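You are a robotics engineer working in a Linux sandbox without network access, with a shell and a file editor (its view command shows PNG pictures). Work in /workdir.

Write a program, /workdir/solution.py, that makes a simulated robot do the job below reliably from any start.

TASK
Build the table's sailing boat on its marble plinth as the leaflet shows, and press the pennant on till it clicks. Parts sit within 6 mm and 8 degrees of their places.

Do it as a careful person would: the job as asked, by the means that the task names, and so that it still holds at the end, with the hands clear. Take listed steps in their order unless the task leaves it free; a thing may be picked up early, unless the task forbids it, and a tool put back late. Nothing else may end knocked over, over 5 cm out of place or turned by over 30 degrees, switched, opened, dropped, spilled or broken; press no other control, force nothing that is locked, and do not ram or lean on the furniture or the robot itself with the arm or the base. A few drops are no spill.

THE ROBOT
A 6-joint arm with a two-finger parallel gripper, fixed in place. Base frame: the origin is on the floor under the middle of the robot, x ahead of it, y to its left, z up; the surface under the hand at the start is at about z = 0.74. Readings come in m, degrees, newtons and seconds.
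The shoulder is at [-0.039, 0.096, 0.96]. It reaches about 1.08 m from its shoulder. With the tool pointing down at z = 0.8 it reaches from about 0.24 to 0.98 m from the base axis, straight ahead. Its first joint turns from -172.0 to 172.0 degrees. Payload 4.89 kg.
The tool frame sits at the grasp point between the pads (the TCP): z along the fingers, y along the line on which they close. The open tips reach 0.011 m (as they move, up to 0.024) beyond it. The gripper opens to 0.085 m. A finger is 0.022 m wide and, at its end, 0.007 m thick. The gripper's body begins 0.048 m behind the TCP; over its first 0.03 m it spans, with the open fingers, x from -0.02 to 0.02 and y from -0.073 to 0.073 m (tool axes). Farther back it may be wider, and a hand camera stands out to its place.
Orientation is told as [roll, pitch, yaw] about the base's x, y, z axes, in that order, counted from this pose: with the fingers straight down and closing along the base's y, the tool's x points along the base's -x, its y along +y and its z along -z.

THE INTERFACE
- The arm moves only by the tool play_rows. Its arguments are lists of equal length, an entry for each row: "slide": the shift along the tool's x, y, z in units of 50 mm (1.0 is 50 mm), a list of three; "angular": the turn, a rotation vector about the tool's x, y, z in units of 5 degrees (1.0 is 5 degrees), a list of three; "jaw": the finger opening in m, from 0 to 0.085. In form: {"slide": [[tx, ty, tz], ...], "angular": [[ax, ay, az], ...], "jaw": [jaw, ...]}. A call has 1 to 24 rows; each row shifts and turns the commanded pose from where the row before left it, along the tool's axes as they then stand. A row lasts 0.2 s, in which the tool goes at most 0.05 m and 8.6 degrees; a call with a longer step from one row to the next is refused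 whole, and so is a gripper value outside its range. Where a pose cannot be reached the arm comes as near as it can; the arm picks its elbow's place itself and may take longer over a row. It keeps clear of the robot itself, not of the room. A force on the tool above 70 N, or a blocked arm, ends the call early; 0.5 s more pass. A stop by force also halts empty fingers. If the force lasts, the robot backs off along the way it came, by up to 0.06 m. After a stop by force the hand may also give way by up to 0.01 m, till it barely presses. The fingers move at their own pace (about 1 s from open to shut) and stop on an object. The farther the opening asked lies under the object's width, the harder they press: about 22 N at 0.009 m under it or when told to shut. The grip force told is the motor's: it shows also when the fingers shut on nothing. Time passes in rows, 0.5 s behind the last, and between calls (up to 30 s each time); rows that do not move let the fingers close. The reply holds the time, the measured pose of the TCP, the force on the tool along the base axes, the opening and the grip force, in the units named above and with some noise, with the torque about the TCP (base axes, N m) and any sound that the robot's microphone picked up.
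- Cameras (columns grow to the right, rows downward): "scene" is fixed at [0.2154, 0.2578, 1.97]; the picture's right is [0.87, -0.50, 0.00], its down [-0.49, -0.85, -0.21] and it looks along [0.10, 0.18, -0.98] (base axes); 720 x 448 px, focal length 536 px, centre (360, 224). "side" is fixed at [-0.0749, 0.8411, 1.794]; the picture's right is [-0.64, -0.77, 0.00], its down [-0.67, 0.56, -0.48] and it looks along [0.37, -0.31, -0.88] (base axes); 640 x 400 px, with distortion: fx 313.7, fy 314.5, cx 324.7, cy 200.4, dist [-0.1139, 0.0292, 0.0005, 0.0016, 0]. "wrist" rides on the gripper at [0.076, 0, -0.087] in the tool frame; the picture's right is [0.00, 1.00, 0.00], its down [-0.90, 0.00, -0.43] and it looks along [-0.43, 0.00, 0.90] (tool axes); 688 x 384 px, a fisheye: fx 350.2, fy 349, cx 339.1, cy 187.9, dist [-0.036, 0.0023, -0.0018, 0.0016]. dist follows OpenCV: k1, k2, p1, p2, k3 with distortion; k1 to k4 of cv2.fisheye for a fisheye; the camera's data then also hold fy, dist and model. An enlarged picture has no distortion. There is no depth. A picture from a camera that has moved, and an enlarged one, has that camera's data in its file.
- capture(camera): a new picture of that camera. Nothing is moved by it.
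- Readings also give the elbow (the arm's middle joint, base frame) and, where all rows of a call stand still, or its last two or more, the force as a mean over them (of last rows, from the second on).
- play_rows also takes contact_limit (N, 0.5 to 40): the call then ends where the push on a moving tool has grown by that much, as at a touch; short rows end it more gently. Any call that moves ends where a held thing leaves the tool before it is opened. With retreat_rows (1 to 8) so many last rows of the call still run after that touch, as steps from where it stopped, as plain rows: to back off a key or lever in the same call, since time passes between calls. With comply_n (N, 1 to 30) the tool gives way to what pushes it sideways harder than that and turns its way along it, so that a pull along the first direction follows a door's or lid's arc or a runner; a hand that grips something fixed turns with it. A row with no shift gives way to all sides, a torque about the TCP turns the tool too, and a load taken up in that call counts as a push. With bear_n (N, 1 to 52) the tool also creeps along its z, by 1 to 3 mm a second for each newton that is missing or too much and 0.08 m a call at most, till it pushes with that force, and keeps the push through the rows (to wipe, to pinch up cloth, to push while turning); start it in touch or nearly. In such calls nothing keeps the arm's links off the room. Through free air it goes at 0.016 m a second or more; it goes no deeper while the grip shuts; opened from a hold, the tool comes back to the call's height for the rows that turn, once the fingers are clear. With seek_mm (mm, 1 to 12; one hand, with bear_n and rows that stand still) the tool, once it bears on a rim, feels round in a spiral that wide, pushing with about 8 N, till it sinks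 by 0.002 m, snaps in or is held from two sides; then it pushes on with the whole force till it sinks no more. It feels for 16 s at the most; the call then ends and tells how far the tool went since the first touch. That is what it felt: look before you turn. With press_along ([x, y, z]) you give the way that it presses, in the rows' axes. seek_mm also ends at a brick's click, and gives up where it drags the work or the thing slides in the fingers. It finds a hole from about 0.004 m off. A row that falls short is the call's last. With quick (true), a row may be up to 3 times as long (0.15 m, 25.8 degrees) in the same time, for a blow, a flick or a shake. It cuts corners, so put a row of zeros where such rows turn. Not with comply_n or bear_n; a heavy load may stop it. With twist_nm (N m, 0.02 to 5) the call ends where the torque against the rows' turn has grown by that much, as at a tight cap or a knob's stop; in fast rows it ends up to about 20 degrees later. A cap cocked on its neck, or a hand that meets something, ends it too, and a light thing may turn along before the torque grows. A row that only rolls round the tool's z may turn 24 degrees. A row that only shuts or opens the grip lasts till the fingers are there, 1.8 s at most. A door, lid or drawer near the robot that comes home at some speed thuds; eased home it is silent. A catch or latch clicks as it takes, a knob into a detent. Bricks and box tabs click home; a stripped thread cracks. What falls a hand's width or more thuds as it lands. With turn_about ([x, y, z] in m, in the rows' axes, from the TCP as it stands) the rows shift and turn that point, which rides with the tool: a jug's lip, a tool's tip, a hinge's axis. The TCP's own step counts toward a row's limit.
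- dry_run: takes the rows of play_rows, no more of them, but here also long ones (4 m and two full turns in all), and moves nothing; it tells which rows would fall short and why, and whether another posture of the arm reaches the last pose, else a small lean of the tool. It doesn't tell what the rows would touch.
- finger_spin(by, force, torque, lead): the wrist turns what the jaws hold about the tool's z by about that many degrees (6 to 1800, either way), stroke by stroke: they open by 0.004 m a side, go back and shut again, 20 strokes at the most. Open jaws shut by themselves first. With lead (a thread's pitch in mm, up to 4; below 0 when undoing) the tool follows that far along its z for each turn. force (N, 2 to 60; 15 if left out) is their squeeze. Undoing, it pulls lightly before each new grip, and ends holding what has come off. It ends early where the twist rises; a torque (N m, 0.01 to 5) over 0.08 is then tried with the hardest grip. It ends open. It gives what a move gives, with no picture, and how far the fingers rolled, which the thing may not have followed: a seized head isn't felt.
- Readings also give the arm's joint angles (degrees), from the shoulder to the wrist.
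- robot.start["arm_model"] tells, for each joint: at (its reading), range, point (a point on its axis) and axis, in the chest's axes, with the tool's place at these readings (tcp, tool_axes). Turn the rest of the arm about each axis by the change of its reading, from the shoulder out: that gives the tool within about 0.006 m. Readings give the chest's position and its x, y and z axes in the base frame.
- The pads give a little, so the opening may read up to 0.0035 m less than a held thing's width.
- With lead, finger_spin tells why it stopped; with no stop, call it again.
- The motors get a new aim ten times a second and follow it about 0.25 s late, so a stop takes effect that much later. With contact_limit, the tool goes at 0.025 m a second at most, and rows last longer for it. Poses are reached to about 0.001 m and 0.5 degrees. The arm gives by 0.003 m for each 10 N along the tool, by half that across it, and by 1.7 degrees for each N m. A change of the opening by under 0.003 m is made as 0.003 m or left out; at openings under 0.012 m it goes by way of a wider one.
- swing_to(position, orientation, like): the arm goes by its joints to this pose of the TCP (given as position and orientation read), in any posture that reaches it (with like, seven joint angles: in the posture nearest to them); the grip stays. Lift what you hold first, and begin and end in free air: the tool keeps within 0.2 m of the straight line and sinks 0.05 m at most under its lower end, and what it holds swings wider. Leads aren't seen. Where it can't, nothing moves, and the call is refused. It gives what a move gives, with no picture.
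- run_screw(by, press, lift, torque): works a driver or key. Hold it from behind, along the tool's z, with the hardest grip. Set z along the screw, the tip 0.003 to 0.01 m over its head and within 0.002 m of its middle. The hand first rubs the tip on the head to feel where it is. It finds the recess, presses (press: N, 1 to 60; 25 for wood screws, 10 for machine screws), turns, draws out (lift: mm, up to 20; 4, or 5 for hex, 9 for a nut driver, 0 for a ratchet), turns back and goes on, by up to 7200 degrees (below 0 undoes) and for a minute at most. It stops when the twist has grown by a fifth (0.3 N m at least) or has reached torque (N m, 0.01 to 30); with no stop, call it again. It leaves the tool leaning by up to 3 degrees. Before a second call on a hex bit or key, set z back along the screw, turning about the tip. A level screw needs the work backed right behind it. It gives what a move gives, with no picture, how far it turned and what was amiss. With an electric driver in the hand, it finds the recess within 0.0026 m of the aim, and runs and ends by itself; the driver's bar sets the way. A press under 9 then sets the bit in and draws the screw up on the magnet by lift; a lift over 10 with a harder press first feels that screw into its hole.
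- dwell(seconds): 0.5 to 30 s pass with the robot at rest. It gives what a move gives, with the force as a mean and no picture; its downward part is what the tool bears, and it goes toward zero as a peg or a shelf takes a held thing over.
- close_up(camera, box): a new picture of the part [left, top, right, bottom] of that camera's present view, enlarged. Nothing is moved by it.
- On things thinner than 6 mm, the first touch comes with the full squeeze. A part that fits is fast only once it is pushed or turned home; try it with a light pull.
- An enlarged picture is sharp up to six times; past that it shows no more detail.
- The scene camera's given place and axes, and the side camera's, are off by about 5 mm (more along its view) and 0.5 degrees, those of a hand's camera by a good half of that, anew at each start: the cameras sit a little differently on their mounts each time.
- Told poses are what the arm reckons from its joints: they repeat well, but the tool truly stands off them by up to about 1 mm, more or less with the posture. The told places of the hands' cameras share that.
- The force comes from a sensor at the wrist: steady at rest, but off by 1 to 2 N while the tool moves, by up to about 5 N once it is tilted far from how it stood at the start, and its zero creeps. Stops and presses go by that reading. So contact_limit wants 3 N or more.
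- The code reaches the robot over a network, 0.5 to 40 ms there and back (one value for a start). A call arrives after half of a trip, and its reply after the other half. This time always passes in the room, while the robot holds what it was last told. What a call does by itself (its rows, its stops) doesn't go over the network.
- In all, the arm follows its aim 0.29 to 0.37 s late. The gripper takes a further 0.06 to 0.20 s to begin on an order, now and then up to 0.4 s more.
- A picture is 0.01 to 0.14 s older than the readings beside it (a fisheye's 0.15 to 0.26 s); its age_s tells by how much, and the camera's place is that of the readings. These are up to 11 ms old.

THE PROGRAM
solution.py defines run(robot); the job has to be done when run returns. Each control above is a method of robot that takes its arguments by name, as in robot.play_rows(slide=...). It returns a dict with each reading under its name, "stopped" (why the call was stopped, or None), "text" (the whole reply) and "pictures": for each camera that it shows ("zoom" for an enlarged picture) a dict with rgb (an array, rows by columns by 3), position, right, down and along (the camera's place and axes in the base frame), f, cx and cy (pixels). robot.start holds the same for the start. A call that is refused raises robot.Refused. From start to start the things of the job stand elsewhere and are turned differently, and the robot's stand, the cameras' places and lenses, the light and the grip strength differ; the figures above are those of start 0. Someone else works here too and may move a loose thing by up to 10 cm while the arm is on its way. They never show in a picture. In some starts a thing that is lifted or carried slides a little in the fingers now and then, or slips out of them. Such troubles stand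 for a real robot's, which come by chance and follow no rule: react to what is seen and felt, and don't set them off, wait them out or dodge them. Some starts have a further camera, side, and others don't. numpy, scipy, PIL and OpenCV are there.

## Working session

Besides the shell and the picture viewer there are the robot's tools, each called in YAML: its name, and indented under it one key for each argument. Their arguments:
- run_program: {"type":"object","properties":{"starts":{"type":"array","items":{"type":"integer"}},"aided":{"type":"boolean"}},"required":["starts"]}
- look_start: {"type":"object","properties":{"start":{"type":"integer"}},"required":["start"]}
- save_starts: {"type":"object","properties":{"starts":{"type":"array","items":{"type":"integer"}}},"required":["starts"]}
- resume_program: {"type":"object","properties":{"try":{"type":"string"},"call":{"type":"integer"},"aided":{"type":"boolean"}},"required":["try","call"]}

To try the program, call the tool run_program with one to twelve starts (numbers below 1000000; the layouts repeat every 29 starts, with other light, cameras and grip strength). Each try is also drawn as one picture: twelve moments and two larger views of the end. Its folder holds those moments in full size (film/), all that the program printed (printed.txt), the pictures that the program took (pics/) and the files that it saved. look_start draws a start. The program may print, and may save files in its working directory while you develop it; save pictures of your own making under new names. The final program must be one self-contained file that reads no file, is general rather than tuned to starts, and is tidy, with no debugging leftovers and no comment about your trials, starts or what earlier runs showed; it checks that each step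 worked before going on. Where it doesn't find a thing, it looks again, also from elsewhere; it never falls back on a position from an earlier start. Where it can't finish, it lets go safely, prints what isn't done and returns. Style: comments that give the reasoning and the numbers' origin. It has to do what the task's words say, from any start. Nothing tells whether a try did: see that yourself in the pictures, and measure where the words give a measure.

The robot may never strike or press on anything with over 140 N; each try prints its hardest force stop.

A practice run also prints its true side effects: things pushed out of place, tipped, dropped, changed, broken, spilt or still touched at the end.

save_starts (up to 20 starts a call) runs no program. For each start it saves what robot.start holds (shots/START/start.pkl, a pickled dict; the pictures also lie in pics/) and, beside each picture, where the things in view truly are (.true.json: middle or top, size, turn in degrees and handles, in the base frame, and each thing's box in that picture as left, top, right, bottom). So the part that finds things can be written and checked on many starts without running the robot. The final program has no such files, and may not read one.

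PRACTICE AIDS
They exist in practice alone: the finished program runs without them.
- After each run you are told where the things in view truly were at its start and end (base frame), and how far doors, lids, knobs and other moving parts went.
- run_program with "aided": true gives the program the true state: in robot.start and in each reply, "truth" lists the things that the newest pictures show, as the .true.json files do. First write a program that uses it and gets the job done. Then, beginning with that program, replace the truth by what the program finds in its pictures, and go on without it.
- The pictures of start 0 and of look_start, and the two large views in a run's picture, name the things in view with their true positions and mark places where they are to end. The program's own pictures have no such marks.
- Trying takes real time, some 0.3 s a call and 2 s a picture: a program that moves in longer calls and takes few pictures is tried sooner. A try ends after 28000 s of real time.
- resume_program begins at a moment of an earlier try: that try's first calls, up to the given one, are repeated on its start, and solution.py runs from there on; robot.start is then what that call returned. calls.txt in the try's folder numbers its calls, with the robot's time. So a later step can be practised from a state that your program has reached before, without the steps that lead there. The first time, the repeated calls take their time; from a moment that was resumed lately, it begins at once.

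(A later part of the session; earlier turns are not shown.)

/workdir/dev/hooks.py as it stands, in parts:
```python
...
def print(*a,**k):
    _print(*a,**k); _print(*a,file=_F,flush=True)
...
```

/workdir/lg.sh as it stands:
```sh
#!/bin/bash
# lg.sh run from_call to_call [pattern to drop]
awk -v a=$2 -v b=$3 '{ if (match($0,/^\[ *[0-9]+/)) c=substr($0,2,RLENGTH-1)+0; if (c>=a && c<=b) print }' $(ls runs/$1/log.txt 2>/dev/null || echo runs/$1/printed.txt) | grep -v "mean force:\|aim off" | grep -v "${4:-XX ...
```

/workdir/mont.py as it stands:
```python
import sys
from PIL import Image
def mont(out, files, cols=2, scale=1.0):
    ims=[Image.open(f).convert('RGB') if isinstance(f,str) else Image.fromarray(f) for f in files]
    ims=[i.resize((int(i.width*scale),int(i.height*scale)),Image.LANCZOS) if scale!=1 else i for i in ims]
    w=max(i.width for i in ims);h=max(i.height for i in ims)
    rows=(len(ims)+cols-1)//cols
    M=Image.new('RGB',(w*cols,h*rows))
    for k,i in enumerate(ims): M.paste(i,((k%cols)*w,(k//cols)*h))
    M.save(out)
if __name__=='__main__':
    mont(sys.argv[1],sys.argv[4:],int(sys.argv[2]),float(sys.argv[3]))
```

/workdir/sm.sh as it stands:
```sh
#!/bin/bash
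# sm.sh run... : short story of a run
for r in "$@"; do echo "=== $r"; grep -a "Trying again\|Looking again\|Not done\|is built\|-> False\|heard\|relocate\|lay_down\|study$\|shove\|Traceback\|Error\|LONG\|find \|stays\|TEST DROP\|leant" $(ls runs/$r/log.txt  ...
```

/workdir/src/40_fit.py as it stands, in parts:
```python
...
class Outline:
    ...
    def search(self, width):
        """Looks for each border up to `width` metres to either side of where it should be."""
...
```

View /tmp/m.png

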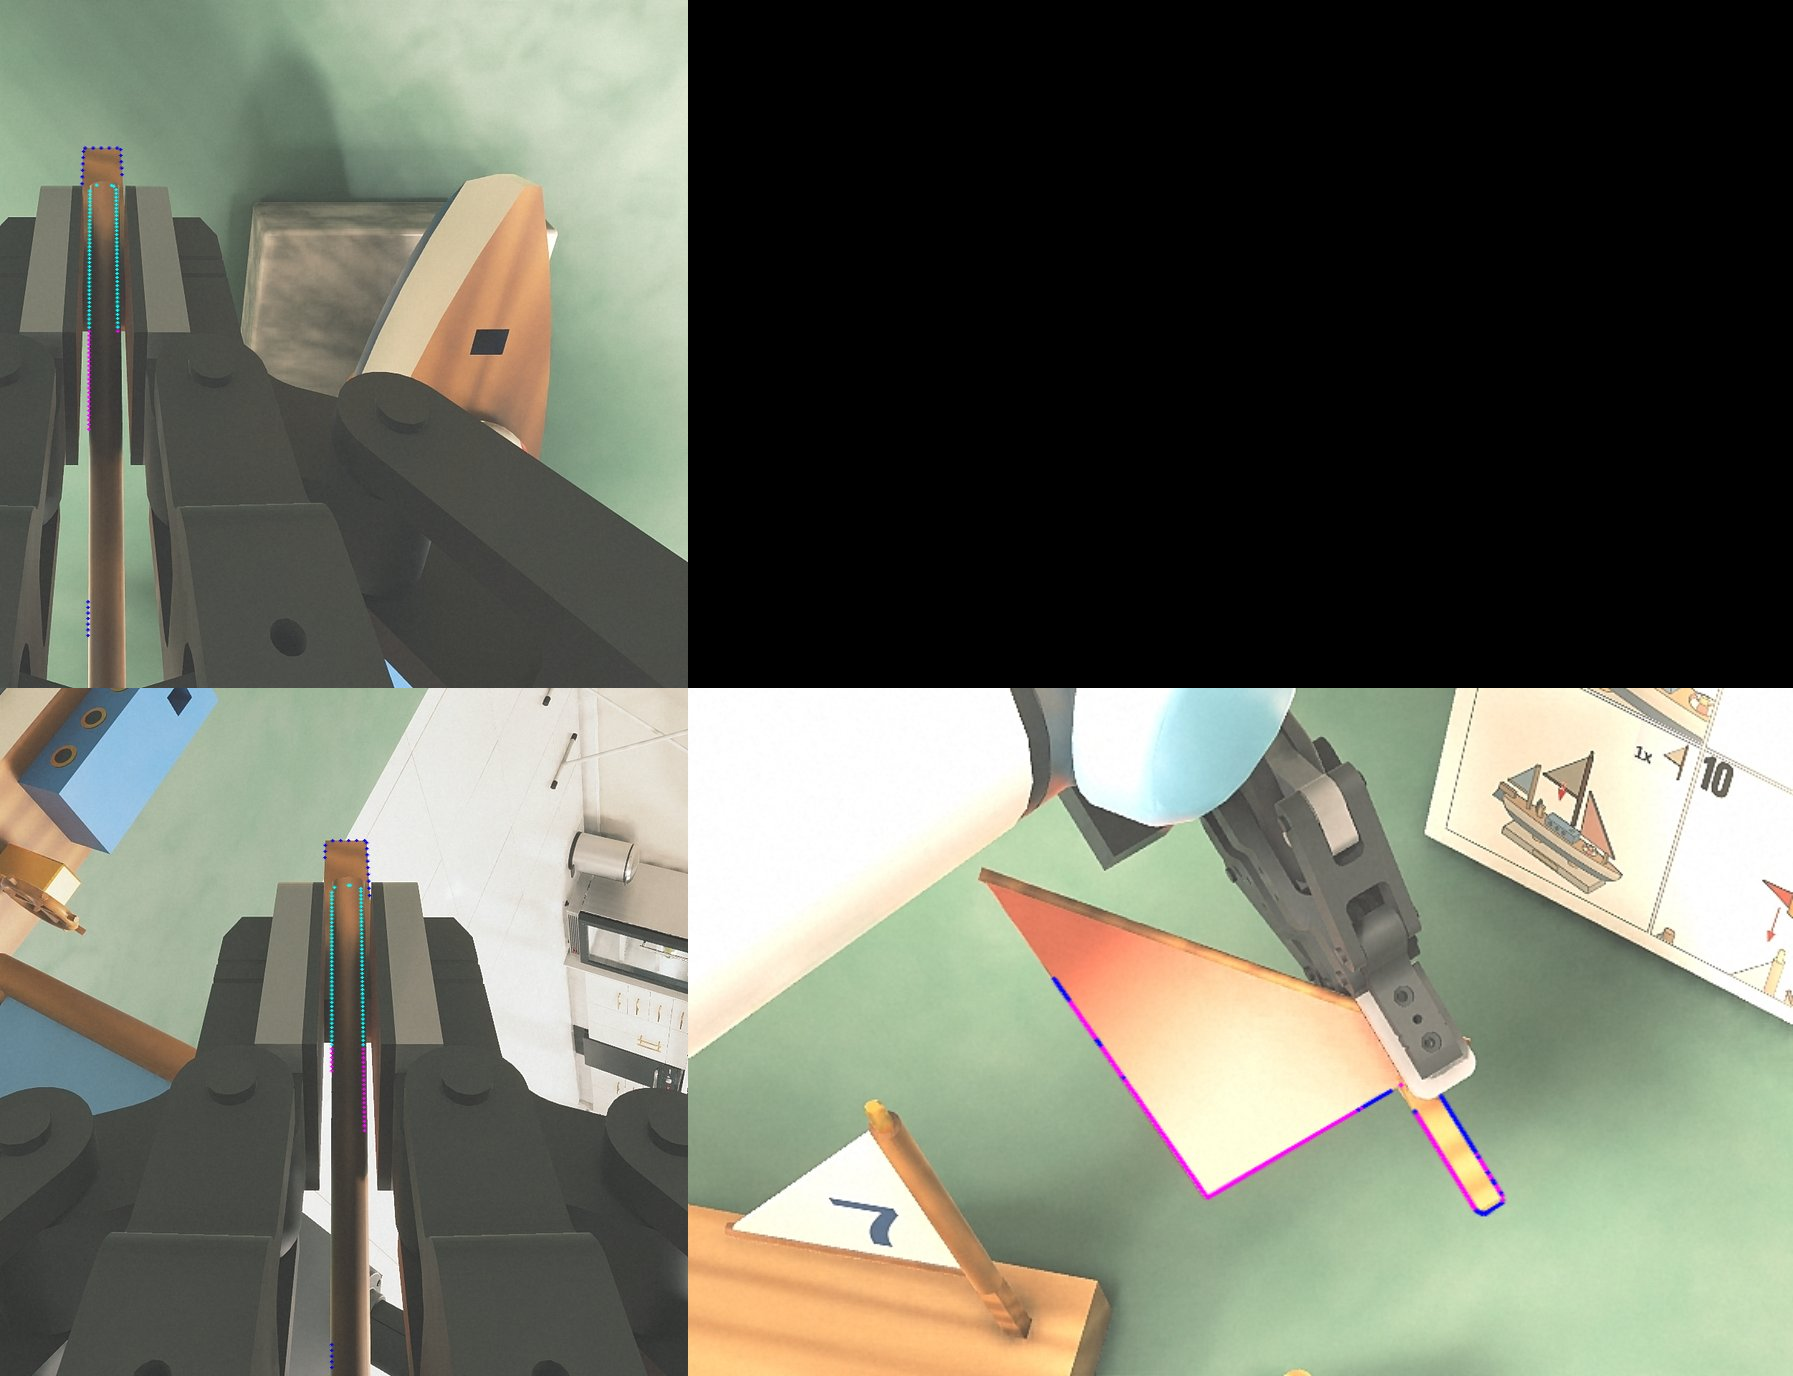

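View /workdir/runs/028_start35/film.png

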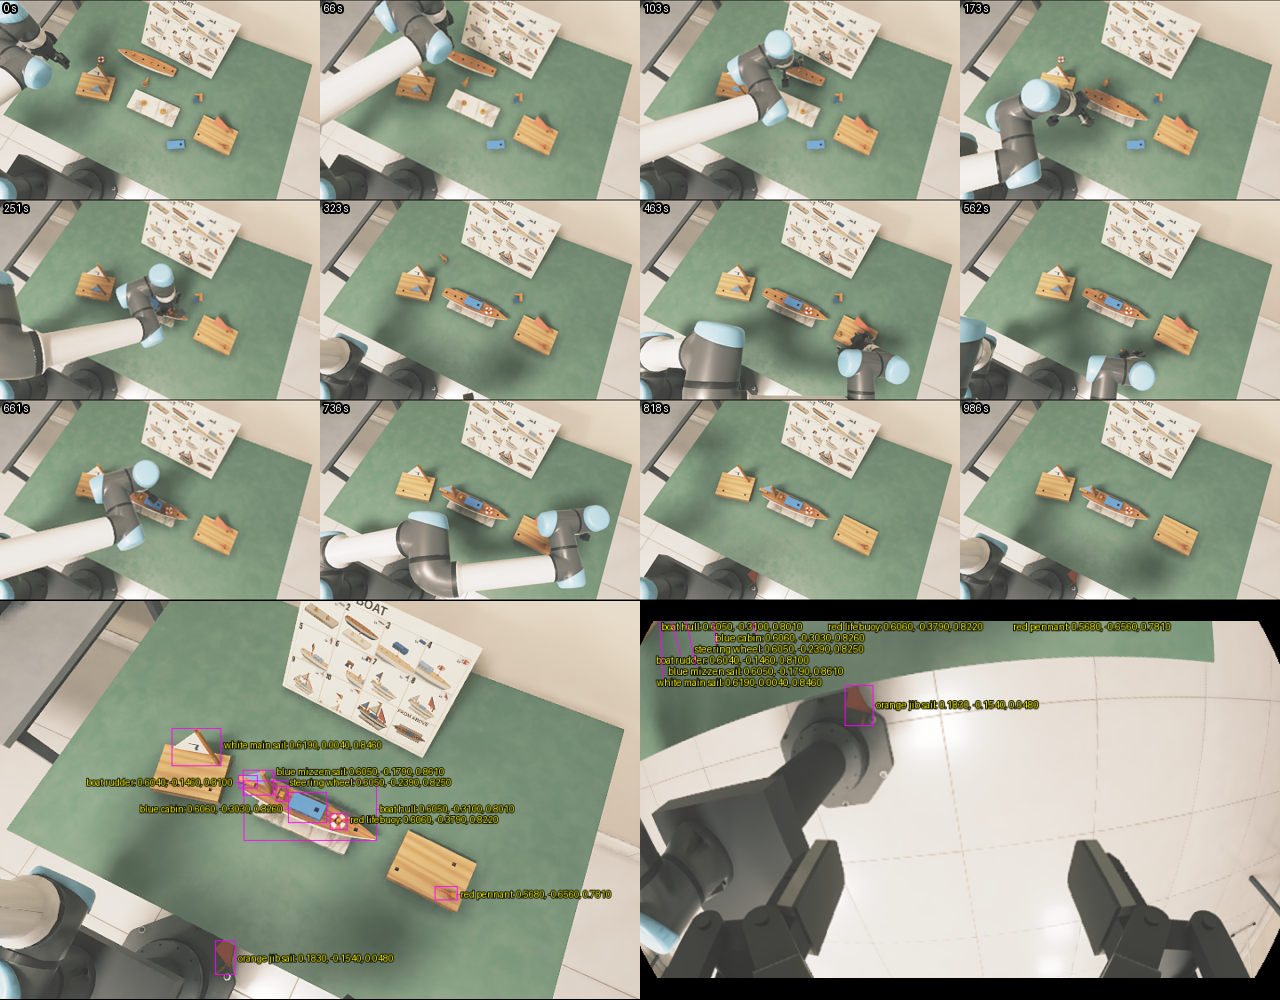

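```bash
cd /workdir; ./sm.sh 028_start30 028_start32 028_start35 028_start42 028_start17 | cut -c1-160 | head -90; grep -a "study ->\|lay_down\|lower -> False" runs/028_*/log.txt | cut -c1-100 | grep -v "study -> True"; cat > dev/qd.py <<'EOF'
import sys,re,glob,numpy as np
rows=[]
for pat in sys.argv[1:]:
  for f in glob.glob(f'/workdir/runs/{pat}/log.txt'):
    ctx=''
    for l in open(f,errors='replace'):
        m=re.match(r'\[.*?\]\s+(take_aim|study|identify|measure|route|find|survey|calibrate_wrist)\b',l)
        if m and '->' not in l or (m and m[1]=='route'): ctx=m[1]
        m=re.search(r'fit#(\d+) ([a-z ]+) q=([\d.]+) d=([\d.]+) .* err \[(.*)\]',l)
        if m: rows.append((ctx,m[2],float(m[3]),float(m[4]),np.linalg.norm([float(x) for x in m[5].split()]),f.split('/')[-2],m[1]))
for ctx in ('take_aim','study','identify','measure','route'):
    t=np.array([r[2:4] for r in rows if r[0]==ctx and r[4]<2.2]); f=np.array([r[2:4] for r in rows if r[0]==ctx and r[4]>4]).reshape(-1,2)
    print(ctx,len(t),'true q',np.percentile(t[:,0],[1,5,25,50]).round(2),'d',np.percentile(t[:,1],[50,75,95,99]).round(2),'| false',len(f),*(('q',np.percentile(f[:,0],[50,90,99,100]).round(2),'d',np.percentile(f[:,1],[0,1,10,50]).round(2)) if len(f) else ()))
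print('false but sound:'); [print('  ',r) for r in rows if r[4]>4 and r[2]>.45 and r[3]<.6 and r[0] in('take_aim','study','identify','measure','route')][:0]
EOF
python dev/qd.py '028_*' '02[12]_*' | cut -c1-200 | head -60
```

```text
=== 028_start30
Trying again, as the lifebuoy needs another hold.
[131   244]  take_aim -> False
[131   244]  study
[163   310]   relocate wheel
[170   321]    measure -> False
Trying again, as the grip failed at the wheel.
[193   359]  take_aim -> False
[193   359]  study
[229   420]  take_aim -> False
[229   420]  study
[245   456]  lower -> False
[245   456]  study
[261   492]  lower -> False
[261   492]  study
[268   512]  take_aim -> False
[268   512]  study
[284   548]  lower -> False
[284   548]  lay_down
[344   643]  take_aim -> False
[344   643]  study
[385   700]  take_aim -> False
[385   700]  study
[392   711]  take_aim -> False
[392   711]  study
[591  1004]  . 2  [ 511.8  416.1 1026.4] F [0.5, 0.3, 12.9] w 0.0 heard: snap
The boat is built, and its pennant has clicked.
=== 028_start32
[ 43   100]   identify -> False
[ 49   115]   identify -> False
[140   273]  take_aim -> False
[140   273]  study
      3 Trying again, as the rudder has slipped out of the fingers.
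[337   583]   shove rudder
[343   604]    relocate rudder
[350   615]     measure -> False
Trying again, as no hold reached the rudder where it lay.
[354   618]   shove rudder
[361   645]    relocate rudder
[367   654]     measure -> False
Trying again, as no hold reached the rudder where it lay.
[371   656]   shove rudder
[377   676]    relocate rudder
[384   686]     measure -> False
Trying again, as no hold reached the rudder where it lay.
[535   918]   LONG FIRST ROW (0.054251378706524495, 0.831823422850453) [  46.7   62.4   31.9   87.4   82.8 -133.2] [0.51 0.72 0.88] [0.49 0.
[631  1063]  . 2  [ 367.   654.4 1026.6] F [-0.6, 0.4, 15.5] w 0.0 heard: snap
The boat is built, and its pennant has clicked.
=== 028_start35
[ 44    99]   relocate hull
[ 50   109]    measure -> False
Trying again, as the hull was not as it had been seen.
Trying again, as the wheel has slipped out of the fingers.
[176   312]   identify -> False
[179   315]   identify -> False
[182   318]   identify -> False
[252   455]   measure -> False
[252   455]   relocate wheel
[345   592]  take_aim -> False
[345   592]  study
[419   701]  take_aim -> False
[419   701]  study
Trying again, as the jib needs another hold.
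[458   756]  take_aim -> False
[458   756]  study
[462   763]  study -> False
[462   763]  lay_down
[468   790]   . 1  [ 391.1 -223.9  803.8] F [-0.7, -0.1, 0.8] w 0.085 mean force: [-0.83, -0.2, 0.78] heard: thud, thud
[472   794]   identify -> False
[479   809]   identify -> False
[482   812]   identify -> False
[488   825]   identify -> False
[491   828]   identify -> False
[497   837]   identify -> False
[500   842]   identify -> False
[503   846]   identify -> False
[509   857]   identify -> False
[512   860]   identify -> False
[515   864]   identify -> False
[521   874]   identify -> False
[524   877]   identify -> False
[527   881]   identify -> False
[533   889]   identify -> False
[536   891]   identify -> False
[539   894]   identify -> False
[545   901]   identify -> False
[548   905]   identify -> False
[551   907]   identify -> False
[557   918]   identify -> False
[560   920]   identify -> False
runs/028_start30/log.txt:[245   456]  lower -> False
runs/028_start30/log.txt:[261   492]  lower -> False
runs/028_start30/log.txt:[284   548]  lower -> False
runs/028_start30/log.txt:[284   548]  lay_down
runs/028_start35/log.txt:[462   763]  study -> False
runs/028_start35/log.txt:[462   763]  lay_down
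runs/028_start39/log.txt:[385   620]  lower -> False
runs/028_start42/log.txt:[229   385]  lower -> False
take_aim 466 true q [0.47 0.61 0.8  0.88] d [0.1  0.19 0.42 0.53] | false 56 q [0.5  0.72 0.82 0.82] d [0.   0.   0.19 0.57]
study 38 true q [0.29 0.55 0.88 0.9 ] d [0.12 0.31 0.62 0.75] | false 248 q [0.1  0.57 0.6  0.61] d [0.37 0.38 0.41 0.89]
identify 332 true q [0.13 0.22 0.76 0.89] d [0.1  0.32 0.77 0.84] | false 564 q [0.08 0.36 0.63 0.71] d [0.   0.   0.   0.86]
measure 488 true q [0.23 0.63 0.81 0.9 ] d [0.12 0.24 0.42 0.74] | false 250 q [0.11 0.39 0.53 0.62] d [0.   0.09 0.66 0.85]
route 236 true q [0.7  0.77 0.87 0.93] d [0.06 0.13 0.32 0.41] | false 13 q [0.59 0.89 0.91 0.91] d [0.   0.   0.   0.39]
false but sound:
   ('identify', 'wheel', 0.48, 0.49, np.float64(6.260646931428093), '028_start33', '57')
   ('identify', 'wheel', 0.59, 0.39, np.float64(4.886726920956399), '028_start17', '56')
   ('route', 'jib', 0.89, 0.0, np.float64(5.033507723248271), '028_start17', '100')
   ('take_aim', 'jib', 0.74, 0.0, np.float64(5.304724309518828), '028_start17', '101')
   ('take_aim', 'main sail', 0.75, 0.2, np.float64(4.684922624761267), '028_start17', '125')
   ('identify', 'hull', 0.55, 0.58, np.float64(51.74806373189242), '028_start29', '37')
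   ('take_aim', 'main sail', 0.72, 0.27, np.float64(5.803318016445419), '028_start37', '116')
   ('take_aim', 'main sail', 0.71, 0.24, np.float64(6.802543641903373), '028_start37', '117')
   ('take_aim', 'main sail', 0.7, 0.26, np.float64(5.949184818107435), '028_start37', '118')
   ('take_aim', 'main sail', 0.68, 0.28, np.float64(9.800596920596215), '028_start37', '119')
   ('take_aim', 'main sail', 0.5, 0.45, np.float64(12.22250383513951), '028_start37', '120')
   ('identify', 'hull', 0.63, 0.56, np.float64(52.601818409632955), '028_start35', '37')
   ('identify', 'wheel', 0.59, 0.33, np.float64(11.723536155955678), '028_start32', '81')
   ('identify', 'wheel', 0.61, 0.49, np.float64(5.233249468542466), '028_start32', '84')
   ('identify', 'wheel', 0.71, 0.26, np.float64(13.935347143146451), '028_start32', '85')
   ('route', 'jib', 0.87, 0.0, np.float64(4.345365347125601), '028_start32', '179')
   ('identify', 'wheel', 0.51, 0.47, np.float64(5.845425561924469), '028_start30', '58')
   ('identify', 'wheel', 0.61, 0.37, np.float64(21.568745906983096), '028_start30', '82')
   ('identify', 'wheel', 0.64, 0.33, np.float64(11.683599616556535), '028_start30', '83')
   ('route', 'wheel', 0.59, 0.39, np.float64(11.1544923685482), '028_start30', '87')
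   ('take_aim', 'wheel', 0.51, 0.46, np.float64(10.417341311486343), '028_start30', '88')
   ('take_aim', 'wheel', 0.51, 0.46, np.float64(10.417341311486343), '028_start30', '89')
   ('study', 'wheel', 0.47, 0.51, np.float64(10.476998616015944), '028_start30', '90')
   ('study', 'wheel', 0.47, 0.51, np.float64(10.476998616015944), '028_start30', '91')
   ('study', 'wheel', 0.46, 0.52, np.float64(11.002663313943584), '028_start30', '92')
   ('study', 'wheel', 0.47, 0.51, np.float64(10.477738305569575), '028_start30', '95')
   ('study', 'wheel', 0.48, 0.5, np.float64(10.518887773904614), '028_start30', '99')
   ('study', 'wheel', 0.46, 0.51, np.float64(10.861017447734811), '028_start30', '100')
   ('study', 'wheel', 0.46, 0.52, np.float64(11.19722286997986), '028_start30', '103')
   ('take_aim', 'wheel', 0.51, 0.46, np.float64(9.811182395613692), '028_start30', '127')
   ('take_aim', 'wheel', 0.51, 0.46, np.float64(9.798413136829861), '028_start30', '128')
   ('measure', 'wheel', 0.6, 0.37, np.float64(10.289266251779084), '028_start30', '129')
   ('measure', 'wheel', 0.58, 0.39, np.float64(10.230122188908597), '028_start30', '130')
   ('route', 'wheel', 0.58, 0.39, np.float64(10.856394429091088), '028_start30', '131')
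   ('take_aim', 'wheel', 0.56, 0.42, np.float64(9.865171057817497), '028_start30', '132')
   ('take_aim', 'wheel', 0.56, 0.42, np.float64(9.865171057817497), '028_start30', '133')
   ('study', 'wheel', 0.58, 0.4, np.float64(9.625679196815152), '028_start30', '134')
   ('study', 'wheel', 0.58, 0.4, np.float64(9.625679196815152), '028_start30', '135')
   ('study', 'wheel', 0.57, 0.41, np.float64(9.563163702457468), '028_start30', '136')
   ('study', 'wheel', 0.6, 0.38, np.float64(9.614671081217496), '028_start30', '137')
   ('study', 'wheel', 0.57, 0.4, np.float64(9.645356395696325), '028_start30', '139')
   ('study', 'wheel', 0.58, 0.4, np.float64(9.587794324035116), '028_start30', '140')
   ('study', 'wheel', 0.46, 0.52, np.float64(9.698443174035717), '028_start30', '143')
   ('study', 'wheel', 0.57, 0.41, np.float64(9.569461844847911), '028_start30', '145')
   ('study', 'wheel', 0.47, 0.51, np.float64(9.992647296887846), '028_start30', '147')
   ('study', 'wheel', 0.47, 0.51, np.float64(9.702092557793911), '028_start30', '153')
   ('take_aim', 'wheel', 0.54, 0.44, np.float64(10.718535347704927), '028_start30', '171')
   ('take_aim', 'wheel', 0.55, 0.43, np.float64(10.794720932011165), '028_start30', '172')
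   ('study', 'wheel', 0.58, 0.4, np.float64(10.114850468494332), '028_start30', '174')
   ('study', 'wheel', 0.58, 0.39, np.float64(10.173037894355845), '028_start30', '175')
   ('study', 'wheel', 0.59, 0.39, np.float64(10.166105448990779), '028_start30', '177')
   ('study', 'wheel', 0.59, 0.39, np.float64(10.244090979681896), '028_start30', '179')
   ('study', 'wheel', 0.56, 0.41, np.float64(10.262363275581313), '028_start30', '180')
   ('study', 'wheel', 0.55, 0.43, np.float64(10.36568859265992), '028_start30', '181')
```

```bash
cd /workdir; ./lg.sh 028_start30 120 200 'presence|feel' | cut -c1-170 | grep -v "fit#9[2-9]\|fit#1[01][0-9]\|fit#12[0-6]" | head -70; python mont.py /tmp/m.png 2 0.7 runs/028_start30/f08[0-8]_wheel.jpg
```

```text
[123   232]    feel [ 0.29 -0.09 -0.05] [306.5 844.2 766.9] 0.048
[126   236]   feel [-0.16 -0.22  0.18] [306.5 844.2 774.9] 0.0333
[128   238]   feel [ 0.08 -0.07  0.03] [306.7 844.3 786.9] 0.0333
[128   238]  take_aim 0.35
[131   244]   fit#71 lifebuoy q=0.91 d=0.06 moved [-0.44 -1.96  0.46] [-0.65 -0.87 -7.43] err [0.52 0.31 1.37]
[131   244]  take_aim -> False
[131   244]  study
[135   253]   fit#72 lifebuoy q=0.64 d=0.38 moved [-1.29  0.27 -1.  ] [ 3.4   1.26 -4.24] err [ 1.41  1.29 -1.4 ]
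[135   253]   fit#73 lifebuoy q=0.64 d=0.38 moved [-1.29  0.27 -1.  ] [ 3.4   1.26 -4.24] err [ 1.41  1.29 -1.4 ]
[135   253]   fit#74 lifebuoy q=0.64 d=0.38 moved [-0.43  1.81  6.28] [ 4.03  0.8  -4.45] err [ 1.99  1.09 -1.69]
[135   253]   fit#75 lifebuoy q=0.52 d=0.46 moved [-4.43 -5.54  2.17] [ 4.23  1.93 -2.54] err [ 2.73  0.85 -1.66]
[135   253]   fit#76 lifebuoy q=0.85 d=0.14 moved [2.2  6.31 2.9 ] [-0.51 -0.43 -7.44] err [-0.93  2.22 -0.61]
[135   253]  study -> True
[135   253]  take_aim 0.6
[138   259]   fit#77 lifebuoy q=0.90 d=0.06 moved [ 0.5  -0.43 -0.42] [-0.46 -0.64  0.03] err [ 0.43 -0.03  1.73]
[138   259]   fit#78 hull q=0.82 d=0.10 moved [-0.1   0.2   0.07] [-0. -0. -0.] err [-0.35  0.73 -0.15]
[138   259]  take_aim -> True
[138   259]  lower
[142   268]   . 19 4 [554.1 374.3 843.1] F [0.8, -0.7, 0.6] w 0.0333 TOUCH 19
[142   268]  lower -> True
[142   268]  release
[144   271]   measure lifebuoy
[147   274]    fit#79 lifebuoy q=0.87 d=0.10 moved [1.05 0.24 1.23] [-0.01 -0.06 -0.16] err [ 1.59 -0.02  0.31]
[147   274]   measure -> True
[147   274] DONE lifebuoy [1.05 0.24 1.23] [-0.01 -0.06 -0.16] cpu 59 pics 31
[147   274] build wheel
[147   274]  refresh
[148   274]  presence asse 0.63/0.2, asse 0.68/1.0, asse 0.66/0.1, rudd 0.35/0.2, whee 0.00/0.0
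[148   274]  pick wheel
[148   274]   route
[148   274]   route -> None w 0.032299999999999995 tcp [-23.99  -0.    23.5 ] z [1. 0. 0.] 11.4s
[151   293]   fit#80 wheel q=0.91 d=0.06 moved [-0.1  -0.5  -0.14] [ 0.25  0.34 -0.45] err [1.08 1.08 0.21]
[151   293]   grasp 0.032299999999999995
[154   298]    . 8 5 [368.2 401.8 783.4] F [0.4, 0.4, -0.8] w 0.0448 
[155   300]    . 7 5 [368.5 401.8 771.7] F [0.4, -0.8, -0.2] w 0.0448 
[160   304]    feel [ 0.39  0.1  -0.12] [369.3 402.5 771.1] 0.0448
[161   306]   grasp -> the grip failed
[163   310]   relocate wheel
[163   310]    measure wheel 0.008
[170   321]     fit#81 wheel q=0.00 d=0.99 moved [0. 0. 0.] [0. 0. 0.] err [ 36.08 -36.92   0.21]
[170   321]    measure -> False
[170   321]    identify wheel
[173   324]     fit#82 wheel q=0.61 d=0.37 moved [-0.1   0.75 -3.41] [ 2.88  0.23 -0.07] err [ 19.1  -10.02  -0.02]
[173   324]     presence whee 0.11/1.0
[173   324]     fit#83 wheel q=0.64 d=0.33 moved [-0.11 -1.62 -2.17] [ 2.77  0.26 -0.53] err [ 8.42 -8.1  -0.01]
[173   324]     presence whee 0.17/1.0
[173   324]     fit#84 wheel q=0.29 d=0.69 moved [ 0.23  0.17 -1.46] [-1.47  0.1  -0.04] err [ 19.04 -12.19  -0.48]
[173   324]     presence whee -0.01/1.0
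[173   324]     fit#85 wheel q=0.23 d=0.74 moved [-0.05  0.01 -2.57] [-0.16  0.07 -0.44] err [26.2  -6.88  1.45]
[173   324]     presence whee -0.07/1.0
[173   324]     fit#86 wheel q=0.28 d=0.70 moved [ 0.31 -1.12 -1.17] [-4.06 -0.42 -0.59] err [  6.37 -10.21  -0.44]
[173   324]    presence whee 0.03/1.0
[173   324]    identify -> True
Trying again, as the grip failed at the wheel.
[173   324]  refresh
[174   324]  presence asse 0.43/1.0, asse 0.68/1.0, asse 0.78/1.0, rudd 0.54/1.0, whee 0.00/0.0
[174   324]  pick wheel
[174   324]   route
[174   324]   route -> None w 0.032299999999999995 tcp [-23.99   0.    23.5 ] z [ 1. -0.  0.] 9.7s
[177   340]   fit#87 wheel q=0.59 d=0.39 moved [-0.02  0.78 -0.81] [ 0.11 -0.51  0.38] err [ 7.35 -8.39  0.09]
[177   340]   grasp 0.032299999999999995
[179   344]    . 8 5 [333.7 440.9 780.7] F [0.2, 0.4, 0.3] w 0.0448 
[180   345]    . 6 5 [334.2 440.4 768.9] F [0.4, 0.4, 0.1] w 0.0448 
[185   350]    feel [ 0.28  0.12 -0.16] [334.2 440.6 770.2] 0.0448
[188   354]   feel [ 0.27  0.28 -0.87] [334.4 440.4 778.4] 0.0317
[190   356]   feel [ 0.24  0.34 -0.76] [334.3 440.5 790.1] 0.0317
[190   356]  take_aim 0.35
[193   359]   fit#88 wheel q=0.51 d=0.46 moved [ 0.57  0.88 -0.33] [-1.04 -0.59  0.98] err [ -2.76 -10.03  -0.55]
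[193   359]   fit#89 wheel q=0.51 d=0.46 moved [ 0.57  0.88 -0.33] [-1.04 -0.59  0.98] err [ -2.76 -10.03  -0.55]
[193   359]  take_aim -> False
```

View /tmp/m.png

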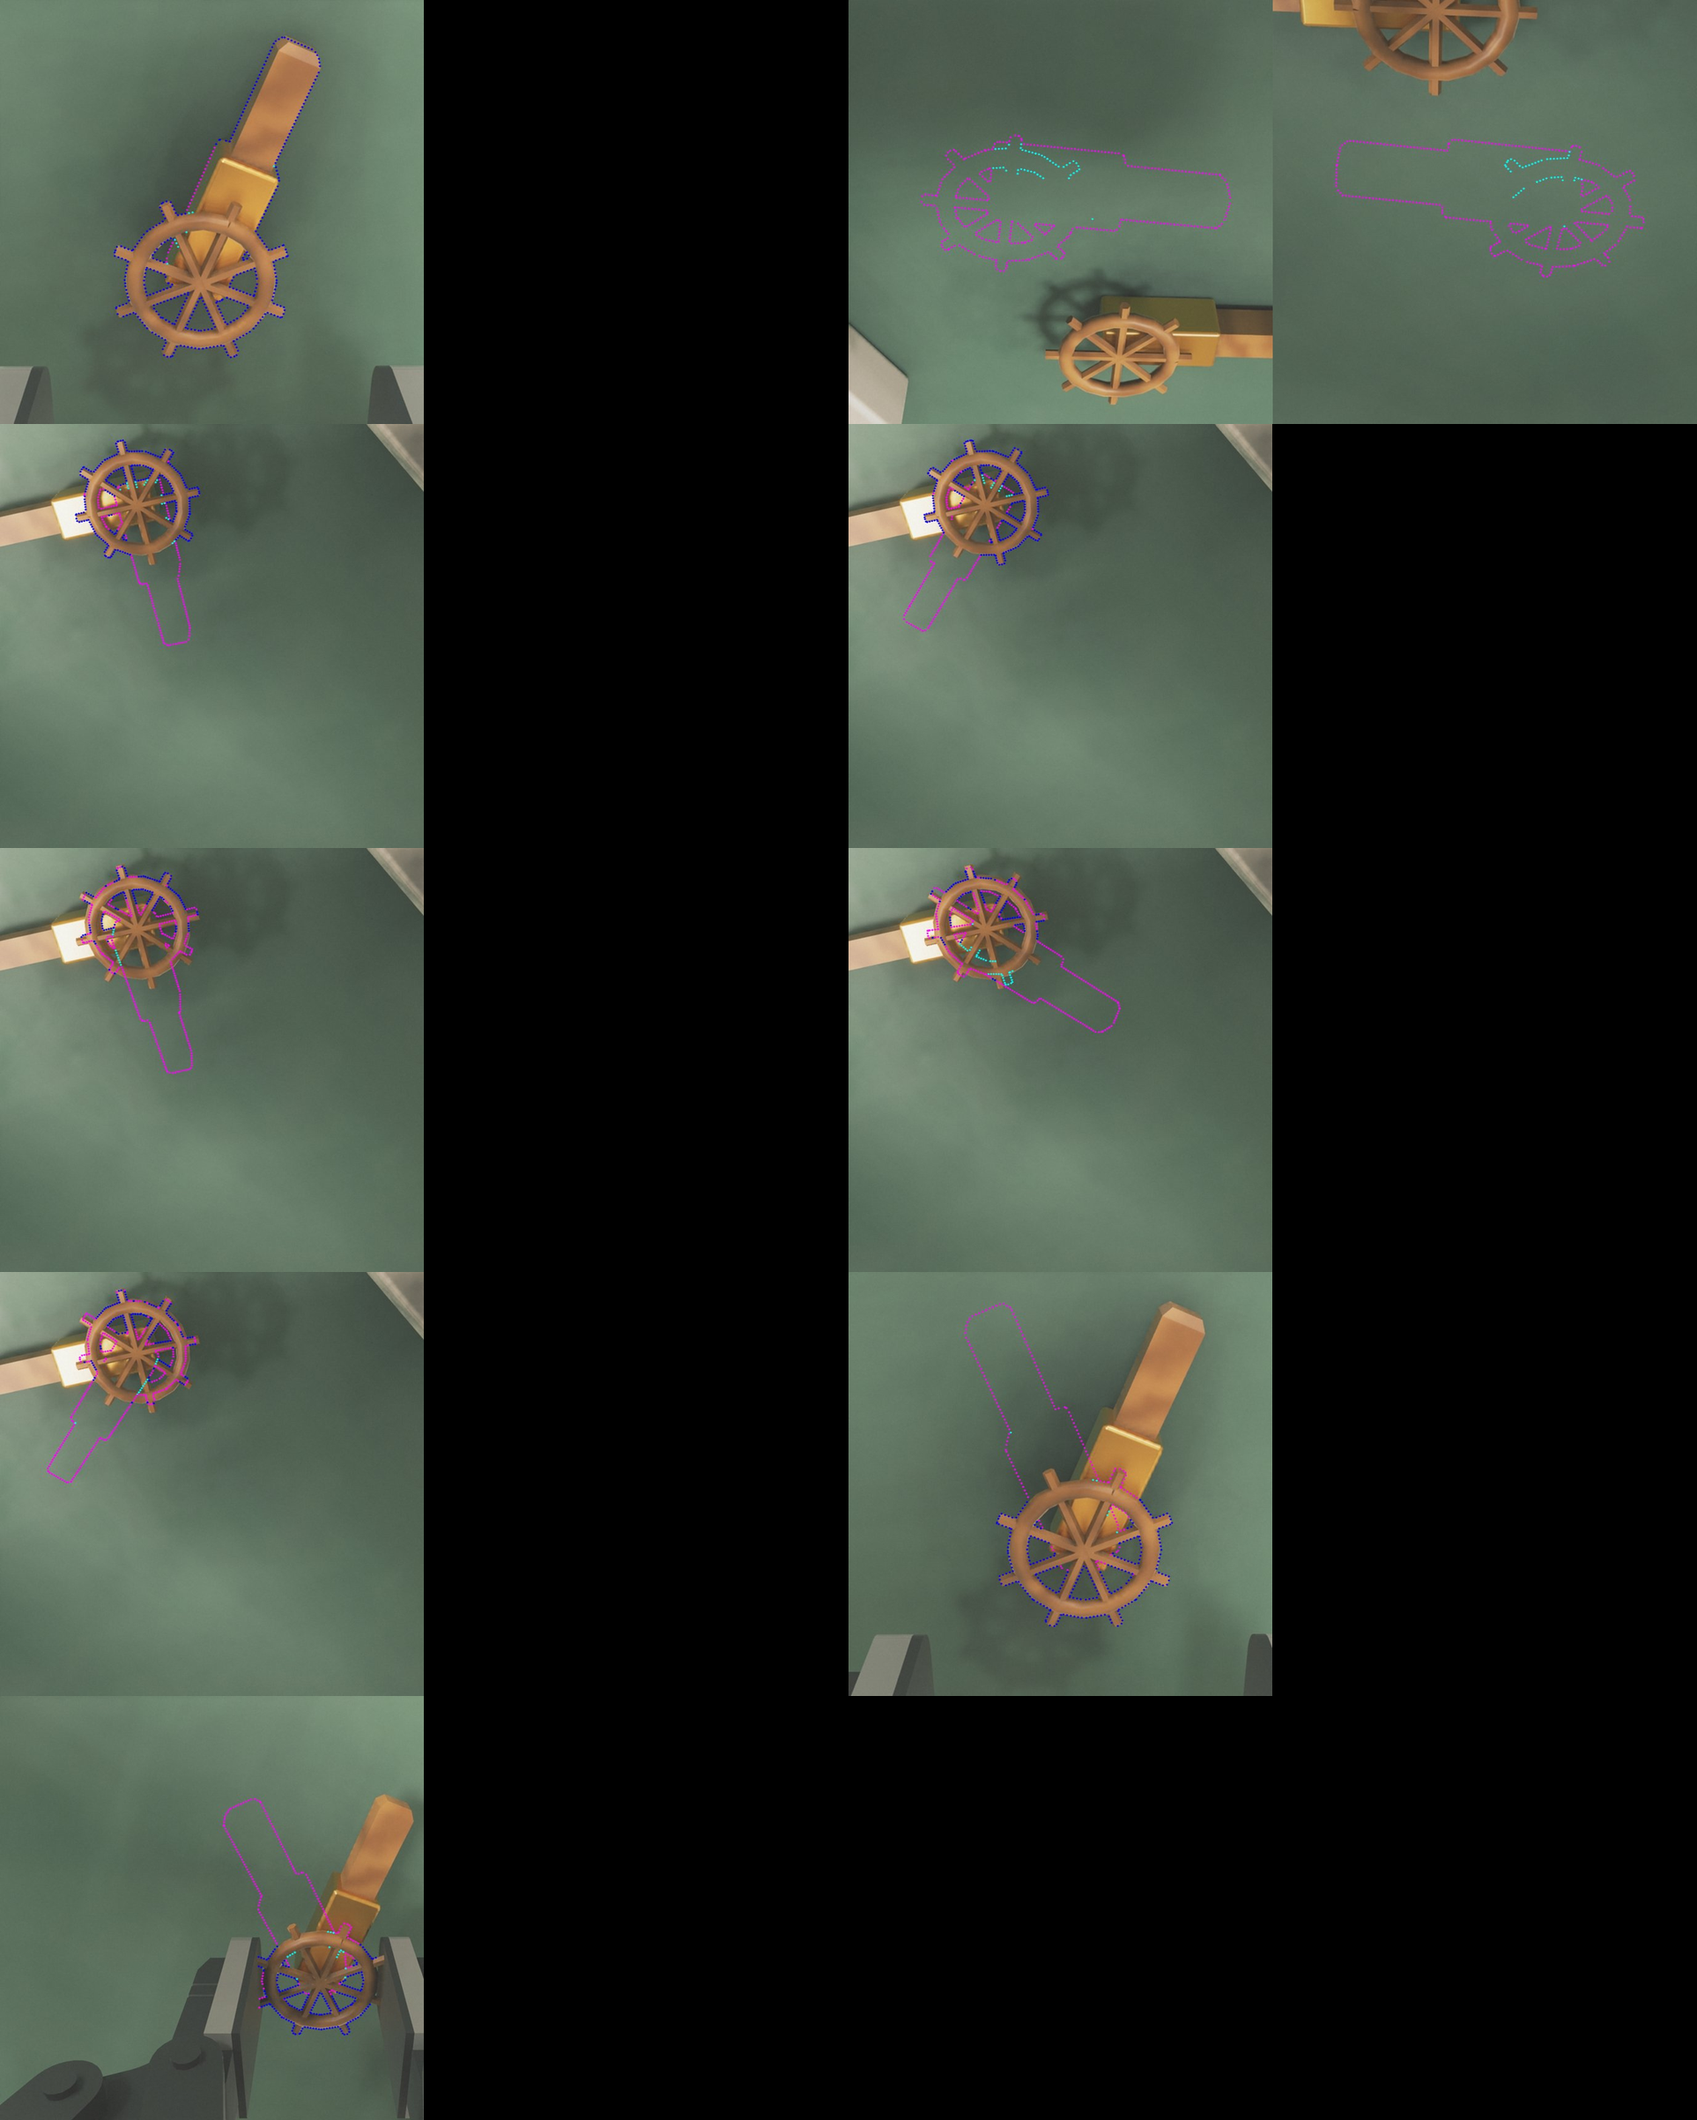

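```bash
cd /workdir; awk '/build rudder/{f=1} /DONE rudder/{f=0} f' runs/028_start32/log.txt | grep -av "presence\|feel\|aim off" | awk '!/fit#/ || /q=0\.[5-9]/' | cut -c1-170 | head -150
```

```text
[198   383] build rudder
[198   383]  refresh
[199   383]  pick rudder
[199   383]   route
[199   383]   route -> None w 0.042 tcp [-13.    19.7   14.69] z [ 0.   -0.77 -0.64] 1.8s
[202   389]   fit#122 rudder q=0.68 d=0.31 moved [ 0.25 -0.48 -0.18] [ 0.6   0.23 -0.24] err [-0.26 -0.28 -0.08]
[202   389]   grasp 0.042
[204   392]    . 8 5 [425.6 525.  774.5] F [1.9, 1.1, 1.5] w 0.0542 
[205   394]    . 6 5 [431.6 530.4 765.2] F [1.4, 0.8, 2.1] w 0.0542 
[215   406]  take_aim 0.35
[219   413]   fit#123 rudder q=0.87 d=0.15 moved [-0.14  0.94 -1.28] [ 0.38  0.14 -0.34] err [-0.32 -0.51  0.46]
[219   413]  take_aim -> True
[219   413]  lower
[225   420]   . 8 4 [367.5 448.  781.6] F [1.4, 0.6, 2.7] w 0.0418 stopped in row 6: the force on the tool changed by as much as was asked; the commanded pose now lies on
[225   420]  lower -> True
[225   420]  release
[227   423]   measure rudder
[230   430]    fit#124 rudder q=0.89 d=0.19 moved [-0.32  0.08  0.78] [ 0.09 -1.96  0.25] err [ 0.19  0.   -0.29]
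[230   430]   measure -> True
[230   430]  refresh
[231   430]  pick rudder
[231   430]   route
[231   430]   route -> hull w 0.012 tcp [-0.   0.  27.3] z [ 0.  0. -1.] 0.0s
[234   434]   fit#125 rudder q=0.90 d=0.23 moved [-0.09 -0.48  0.02] [ 0.03 -0.61 -0.2 ] err [ 0.51  0.26 -0.47]
[234   434]   grasp 0.012
[236   437]    . 8 5 [370.2 473.3 801.3] F [-0.6, -1.2, 0.3] w 0.0236 
[237   440]    . 7 5 [371.9 472.  790. ] F [-0.3, -1.2, 0.3] w 0.0236 
[247   450]  take_aim 0.35
[248   452]   . 24  [351.1 496.9 892.4] F [-0.7, -1.1, -0.2] w 0.0 stopped in row 7: the held thing left the tool; the commanded pose is now the measured one
Trying again, as the rudder has slipped out of the fingers.
[248   452]  find rudder
[251   458]   identify rudder
[254   465]    fit#126 rudder q=0.70 d=0.33 moved [-0.88 -0.33 -0.21] [-0.42  0.28 -0.71] err [ 0.52 -0.05  0.62]
[254   465]   identify -> True
[254   465]  refresh
[255   465]  pick rudder
[255   465]   route
[255   465]   route -> None w 0.012 tcp [  0.    0.  -12.7] z [0. 0. 1.] 2.5s
[258   475]   fit#131 rudder q=0.78 d=0.21 moved [ 0.96 -0.05 -0.54] [ 0.11 -0.15 -0.16] err [ 1.21 -0.74  1.22]
[258   475]   grasp 0.012
[260   478]    . 8 5 [329.3 511.9 779.6] F [0.0, 0.7, 0.2] w 0.0245 
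[261   480]    . 7 5 [329.3 512.4 768. ] F [0.2, -0.2, 0.6] w 0.0245 
[271   491]  take_aim 0.35
[272   494]   . 24  [331.5 495.4 819.7] F [-0.2, 0.0, -0.5] w 0.0 stopped in row 10: the held thing left the tool; the commanded pose is now the measured one
Trying again, as the rudder has slipped out of the fingers.
[272   494]  find rudder
[275   498]   identify rudder
[278   504]    fit#132 rudder q=0.75 d=0.29 moved [ 1.18 -0.65 -3.13] [ 5.22  8.26 -0.35] err [ 0.41 -0.17  1.07]
[278   504]   identify -> True
[278   504]  refresh
[279   504]  pick rudder
[279   504]   route
[279   504]   route -> None w 0.042 tcp [-13.   -18.12  18.  ] z [-0.    0.64 -0.77] 1.6s
[282   511]   fit#137 rudder q=0.90 d=0.12 moved [-0.65 -0.04  0.2 ] [ 0.48 -0.4  -1.06] err [0.   0.28 0.72]
[282   511]   grasp 0.042
[285   515]    . 8 5 [316.8 454.1 775. ] F [-0.7, -0.2, -3.4] w 0.0539 
[286   517]    . 6 5 [311.6 448.2 766. ] F [-1.2, -0.1, -2.7] w 0.0539 
[296   528]  take_aim 0.35
[299   534]   fit#138 rudder q=0.87 d=0.11 moved [-0.33  0.46 -0.06] [-0.46  0.65  0.99] err [ 0.27 -1.21  0.1 ]
[299   534]  take_aim -> True
[299   534]  lower
[305   540]   . 7 4 [325.5 388.5 782.7] F [2.1, 4.0, 0.3] w 0.0418 stopped in row 5: the force on the tool changed by as much as was asked; the commanded pose now lies on
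[305   540]  lower -> True
[305   540]  release
[307   544]   measure rudder
[310   546]    fit#139 rudder q=0.90 d=0.19 moved [-1.39  0.5   0.5 ] [-0.21 -1.93  0.11] err [ 0.2  -0.5  -0.29]
[310   546]   measure -> True
[310   546]  refresh
[311   546]  pick rudder
[311   546]   route
[311   546]   route -> hull w 0.012 tcp [-0.   0.  27.3] z [ 0.  0. -1.] 0.0s
[314   551]   fit#140 rudder q=0.90 d=0.22 moved [0.4  0.06 0.62] [ 0.12 -1.02 -0.1 ] err [ 0.77 -0.4  -0.12]
[314   551]   grasp 0.012
[318   556]    . 8 5 [340.8 408.9 801.2] F [0.0, 0.9, -0.7] w 0.0239 
[319   558]    . 6 5 [338.9 408.8 789.3] F [-0.1, 0.6, -1.0] w 0.0239 
[329   568]  take_aim 0.35
[330   570]   . 10  [228.7 605.5 893.8] F [-0.1, 0.7, 0.0] w 0.0 stopped in row 7: the held thing left the tool; the commanded pose is now the measured one
Trying again, as the rudder has slipped out of the fingers.
[330   570]  find rudder
[333   576]   identify rudder
[336   583]    fit#141 rudder q=0.85 d=0.17 moved [ 0.55 -0.32  0.75] [ 0.34 -1.63  0.03] err [ 0.87 -0.84  0.29]
[336   583]   identify -> True
[336   583]  refresh
[337   583]  pick rudder
[337   583]   route
[337   583]   shove rudder
[340   596]    . 17 4 [265.4 582.8 776.9] F [1.9, 3.8, -1.3] w 0.0 
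[341   601]    . 19 5 [292.4 534.7 776.4] F [2.6, 4.5, -1.3] w 0.0 
[343   604]    relocate rudder
[343   604]     measure rudder 0.008
[350   615]     measure -> False
[350   615]     identify rudder
[353   618]      fit#147 rudder q=0.70 d=0.34 moved [-1.75 -0.47 -0.02] [ 0.61 -1.58  0.34] err [1.45 0.02 0.51]
[353   618]     identify -> True
Trying again, as no hold reached the rudder where it lay.
[353   618]  refresh
[354   618]  pick rudder
[354   618]   route
[354   618]   shove rudder
[358   638]    . 17 4 [292.3 597.8 795.7] F [2.2, 4.7, -3.1] w 0.0 
[359   642]    . 19 5 [282.2 544.3 795.9] F [1.9, 5.1, -2.8] w 0.0 
[361   645]    relocate rudder
[361   645]     measure rudder 0.008
[367   654]     measure -> False
[367   654]     identify rudder
[370   656]      fit#153 rudder q=0.72 d=0.29 moved [-0.02 -0.73  4.68] [-0.05 -1.74  0.16] err [ 0.78 -1.13  0.79]
[370   656]     identify -> True
Trying again, as no hold reached the rudder where it lay.
[370   656]  refresh
[371   656]  pick rudder
[371   656]   route
[371   656]   shove rudder
[374   669]    . 17 4 [234.2 589.4 768.3] F [0.0, -0.5, -0.4] w 0.0 
[375   673]    . 19 5 [286.6 570.5 768.1] F [-0.9, 0.3, -0.5] w 0.0 
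[377   676]    relocate rudder
[377   676]     measure rudder 0.008
[384   686]     measure -> False
[384   686]     identify rudder
[387   689]      fit#159 rudder q=0.61 d=0.37 moved [-0.22 -0.81  0.55] [ 3.68 -1.49 -0.7 ] err [0.59 0.32 1.15]
[387   689]     identify -> True
Trying again, as no hold reached the rudder where it lay.
[387   689]  refresh
[388   689]  pick rudder
[388   689]   route
[388   689]   route -> None w 0.042 tcp [-13.   -17.84  11.3 ] z [-0.  1. -0.] 2.6s
[392   700]   fit#164 rudder q=0.75 d=0.30 moved [-0.03  0.16 -0.65] [ 1.37 -0.61  0.65] err [ 0.22 -0.44  0.99]
[392   700]   grasp 0.042
[394   704]    . 8 5 [318.5 560.4 776.7] F [0.0, 0.5, -0.2] w 0.0542 
[395   706]    . 6 5 [318.8 561.8 765.1] F [0.0, 0.0, -0.3] w 0.0542 
[404   716]  take_aim 0.35
[407   722]   fit#165 rudder q=0.92 d=0.06 moved [0.3  0.38 1.02] [ 0.43 -0.7   0.46] err [ 0.98 -0.5   0.14]
[407   722]  take_aim -> True
[407   722]  lower
[410   726]   . 5 4 [298.7 441.9 764.1] F [-0.4, 0.5, 0.3] w 0.0418 stopped in row 5: the force on the tool changed by as much as was asked; the commanded pose now lies o
[410   726]  lower -> True
[410   726]  release
[412   730]   measure rudder
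[415   732]    fit#166 rudder q=0.67 d=0.35 moved [-0.11 -0.33 -0.69] [4.99 0.18 0.04] err [0.25 0.74 0.77]
[415   732]   measure -> True
[415   732]  refresh
[416   732]  pick rudder
[416   732]   route
[416   732]   route -> None w 0.042 tcp [-13.   -19.7   14.69] z [-0.    0.77 -0.64] 1.7s
[419   741]   fit#167 rudder q=0.74 d=0.25 moved [-0.03  0.66  0.93] [ 0.14  0.05 -0.23] err [ 0.28 -0.27  0.1 ]
[419   741]   grasp 0.042
[421   745]    . 8 5 [298.4 432.6 776.5] F [1.7, 2.3, 0.9] w 0.0539 
[422   747]    . 6 5 [298.4 439.7 766.5] F [1.6, 2.7, 0.1] w 0.0539 
[429   755]  take_aim 0.35
[433   764]   fit#168 rudder q=0.96 d=0.02 moved [-0.08 -0.96 -1.02] [-1.23  0.46  0.32] err [ 1.04 -0.78  0.13]
[433   764]  take_aim -> True
```

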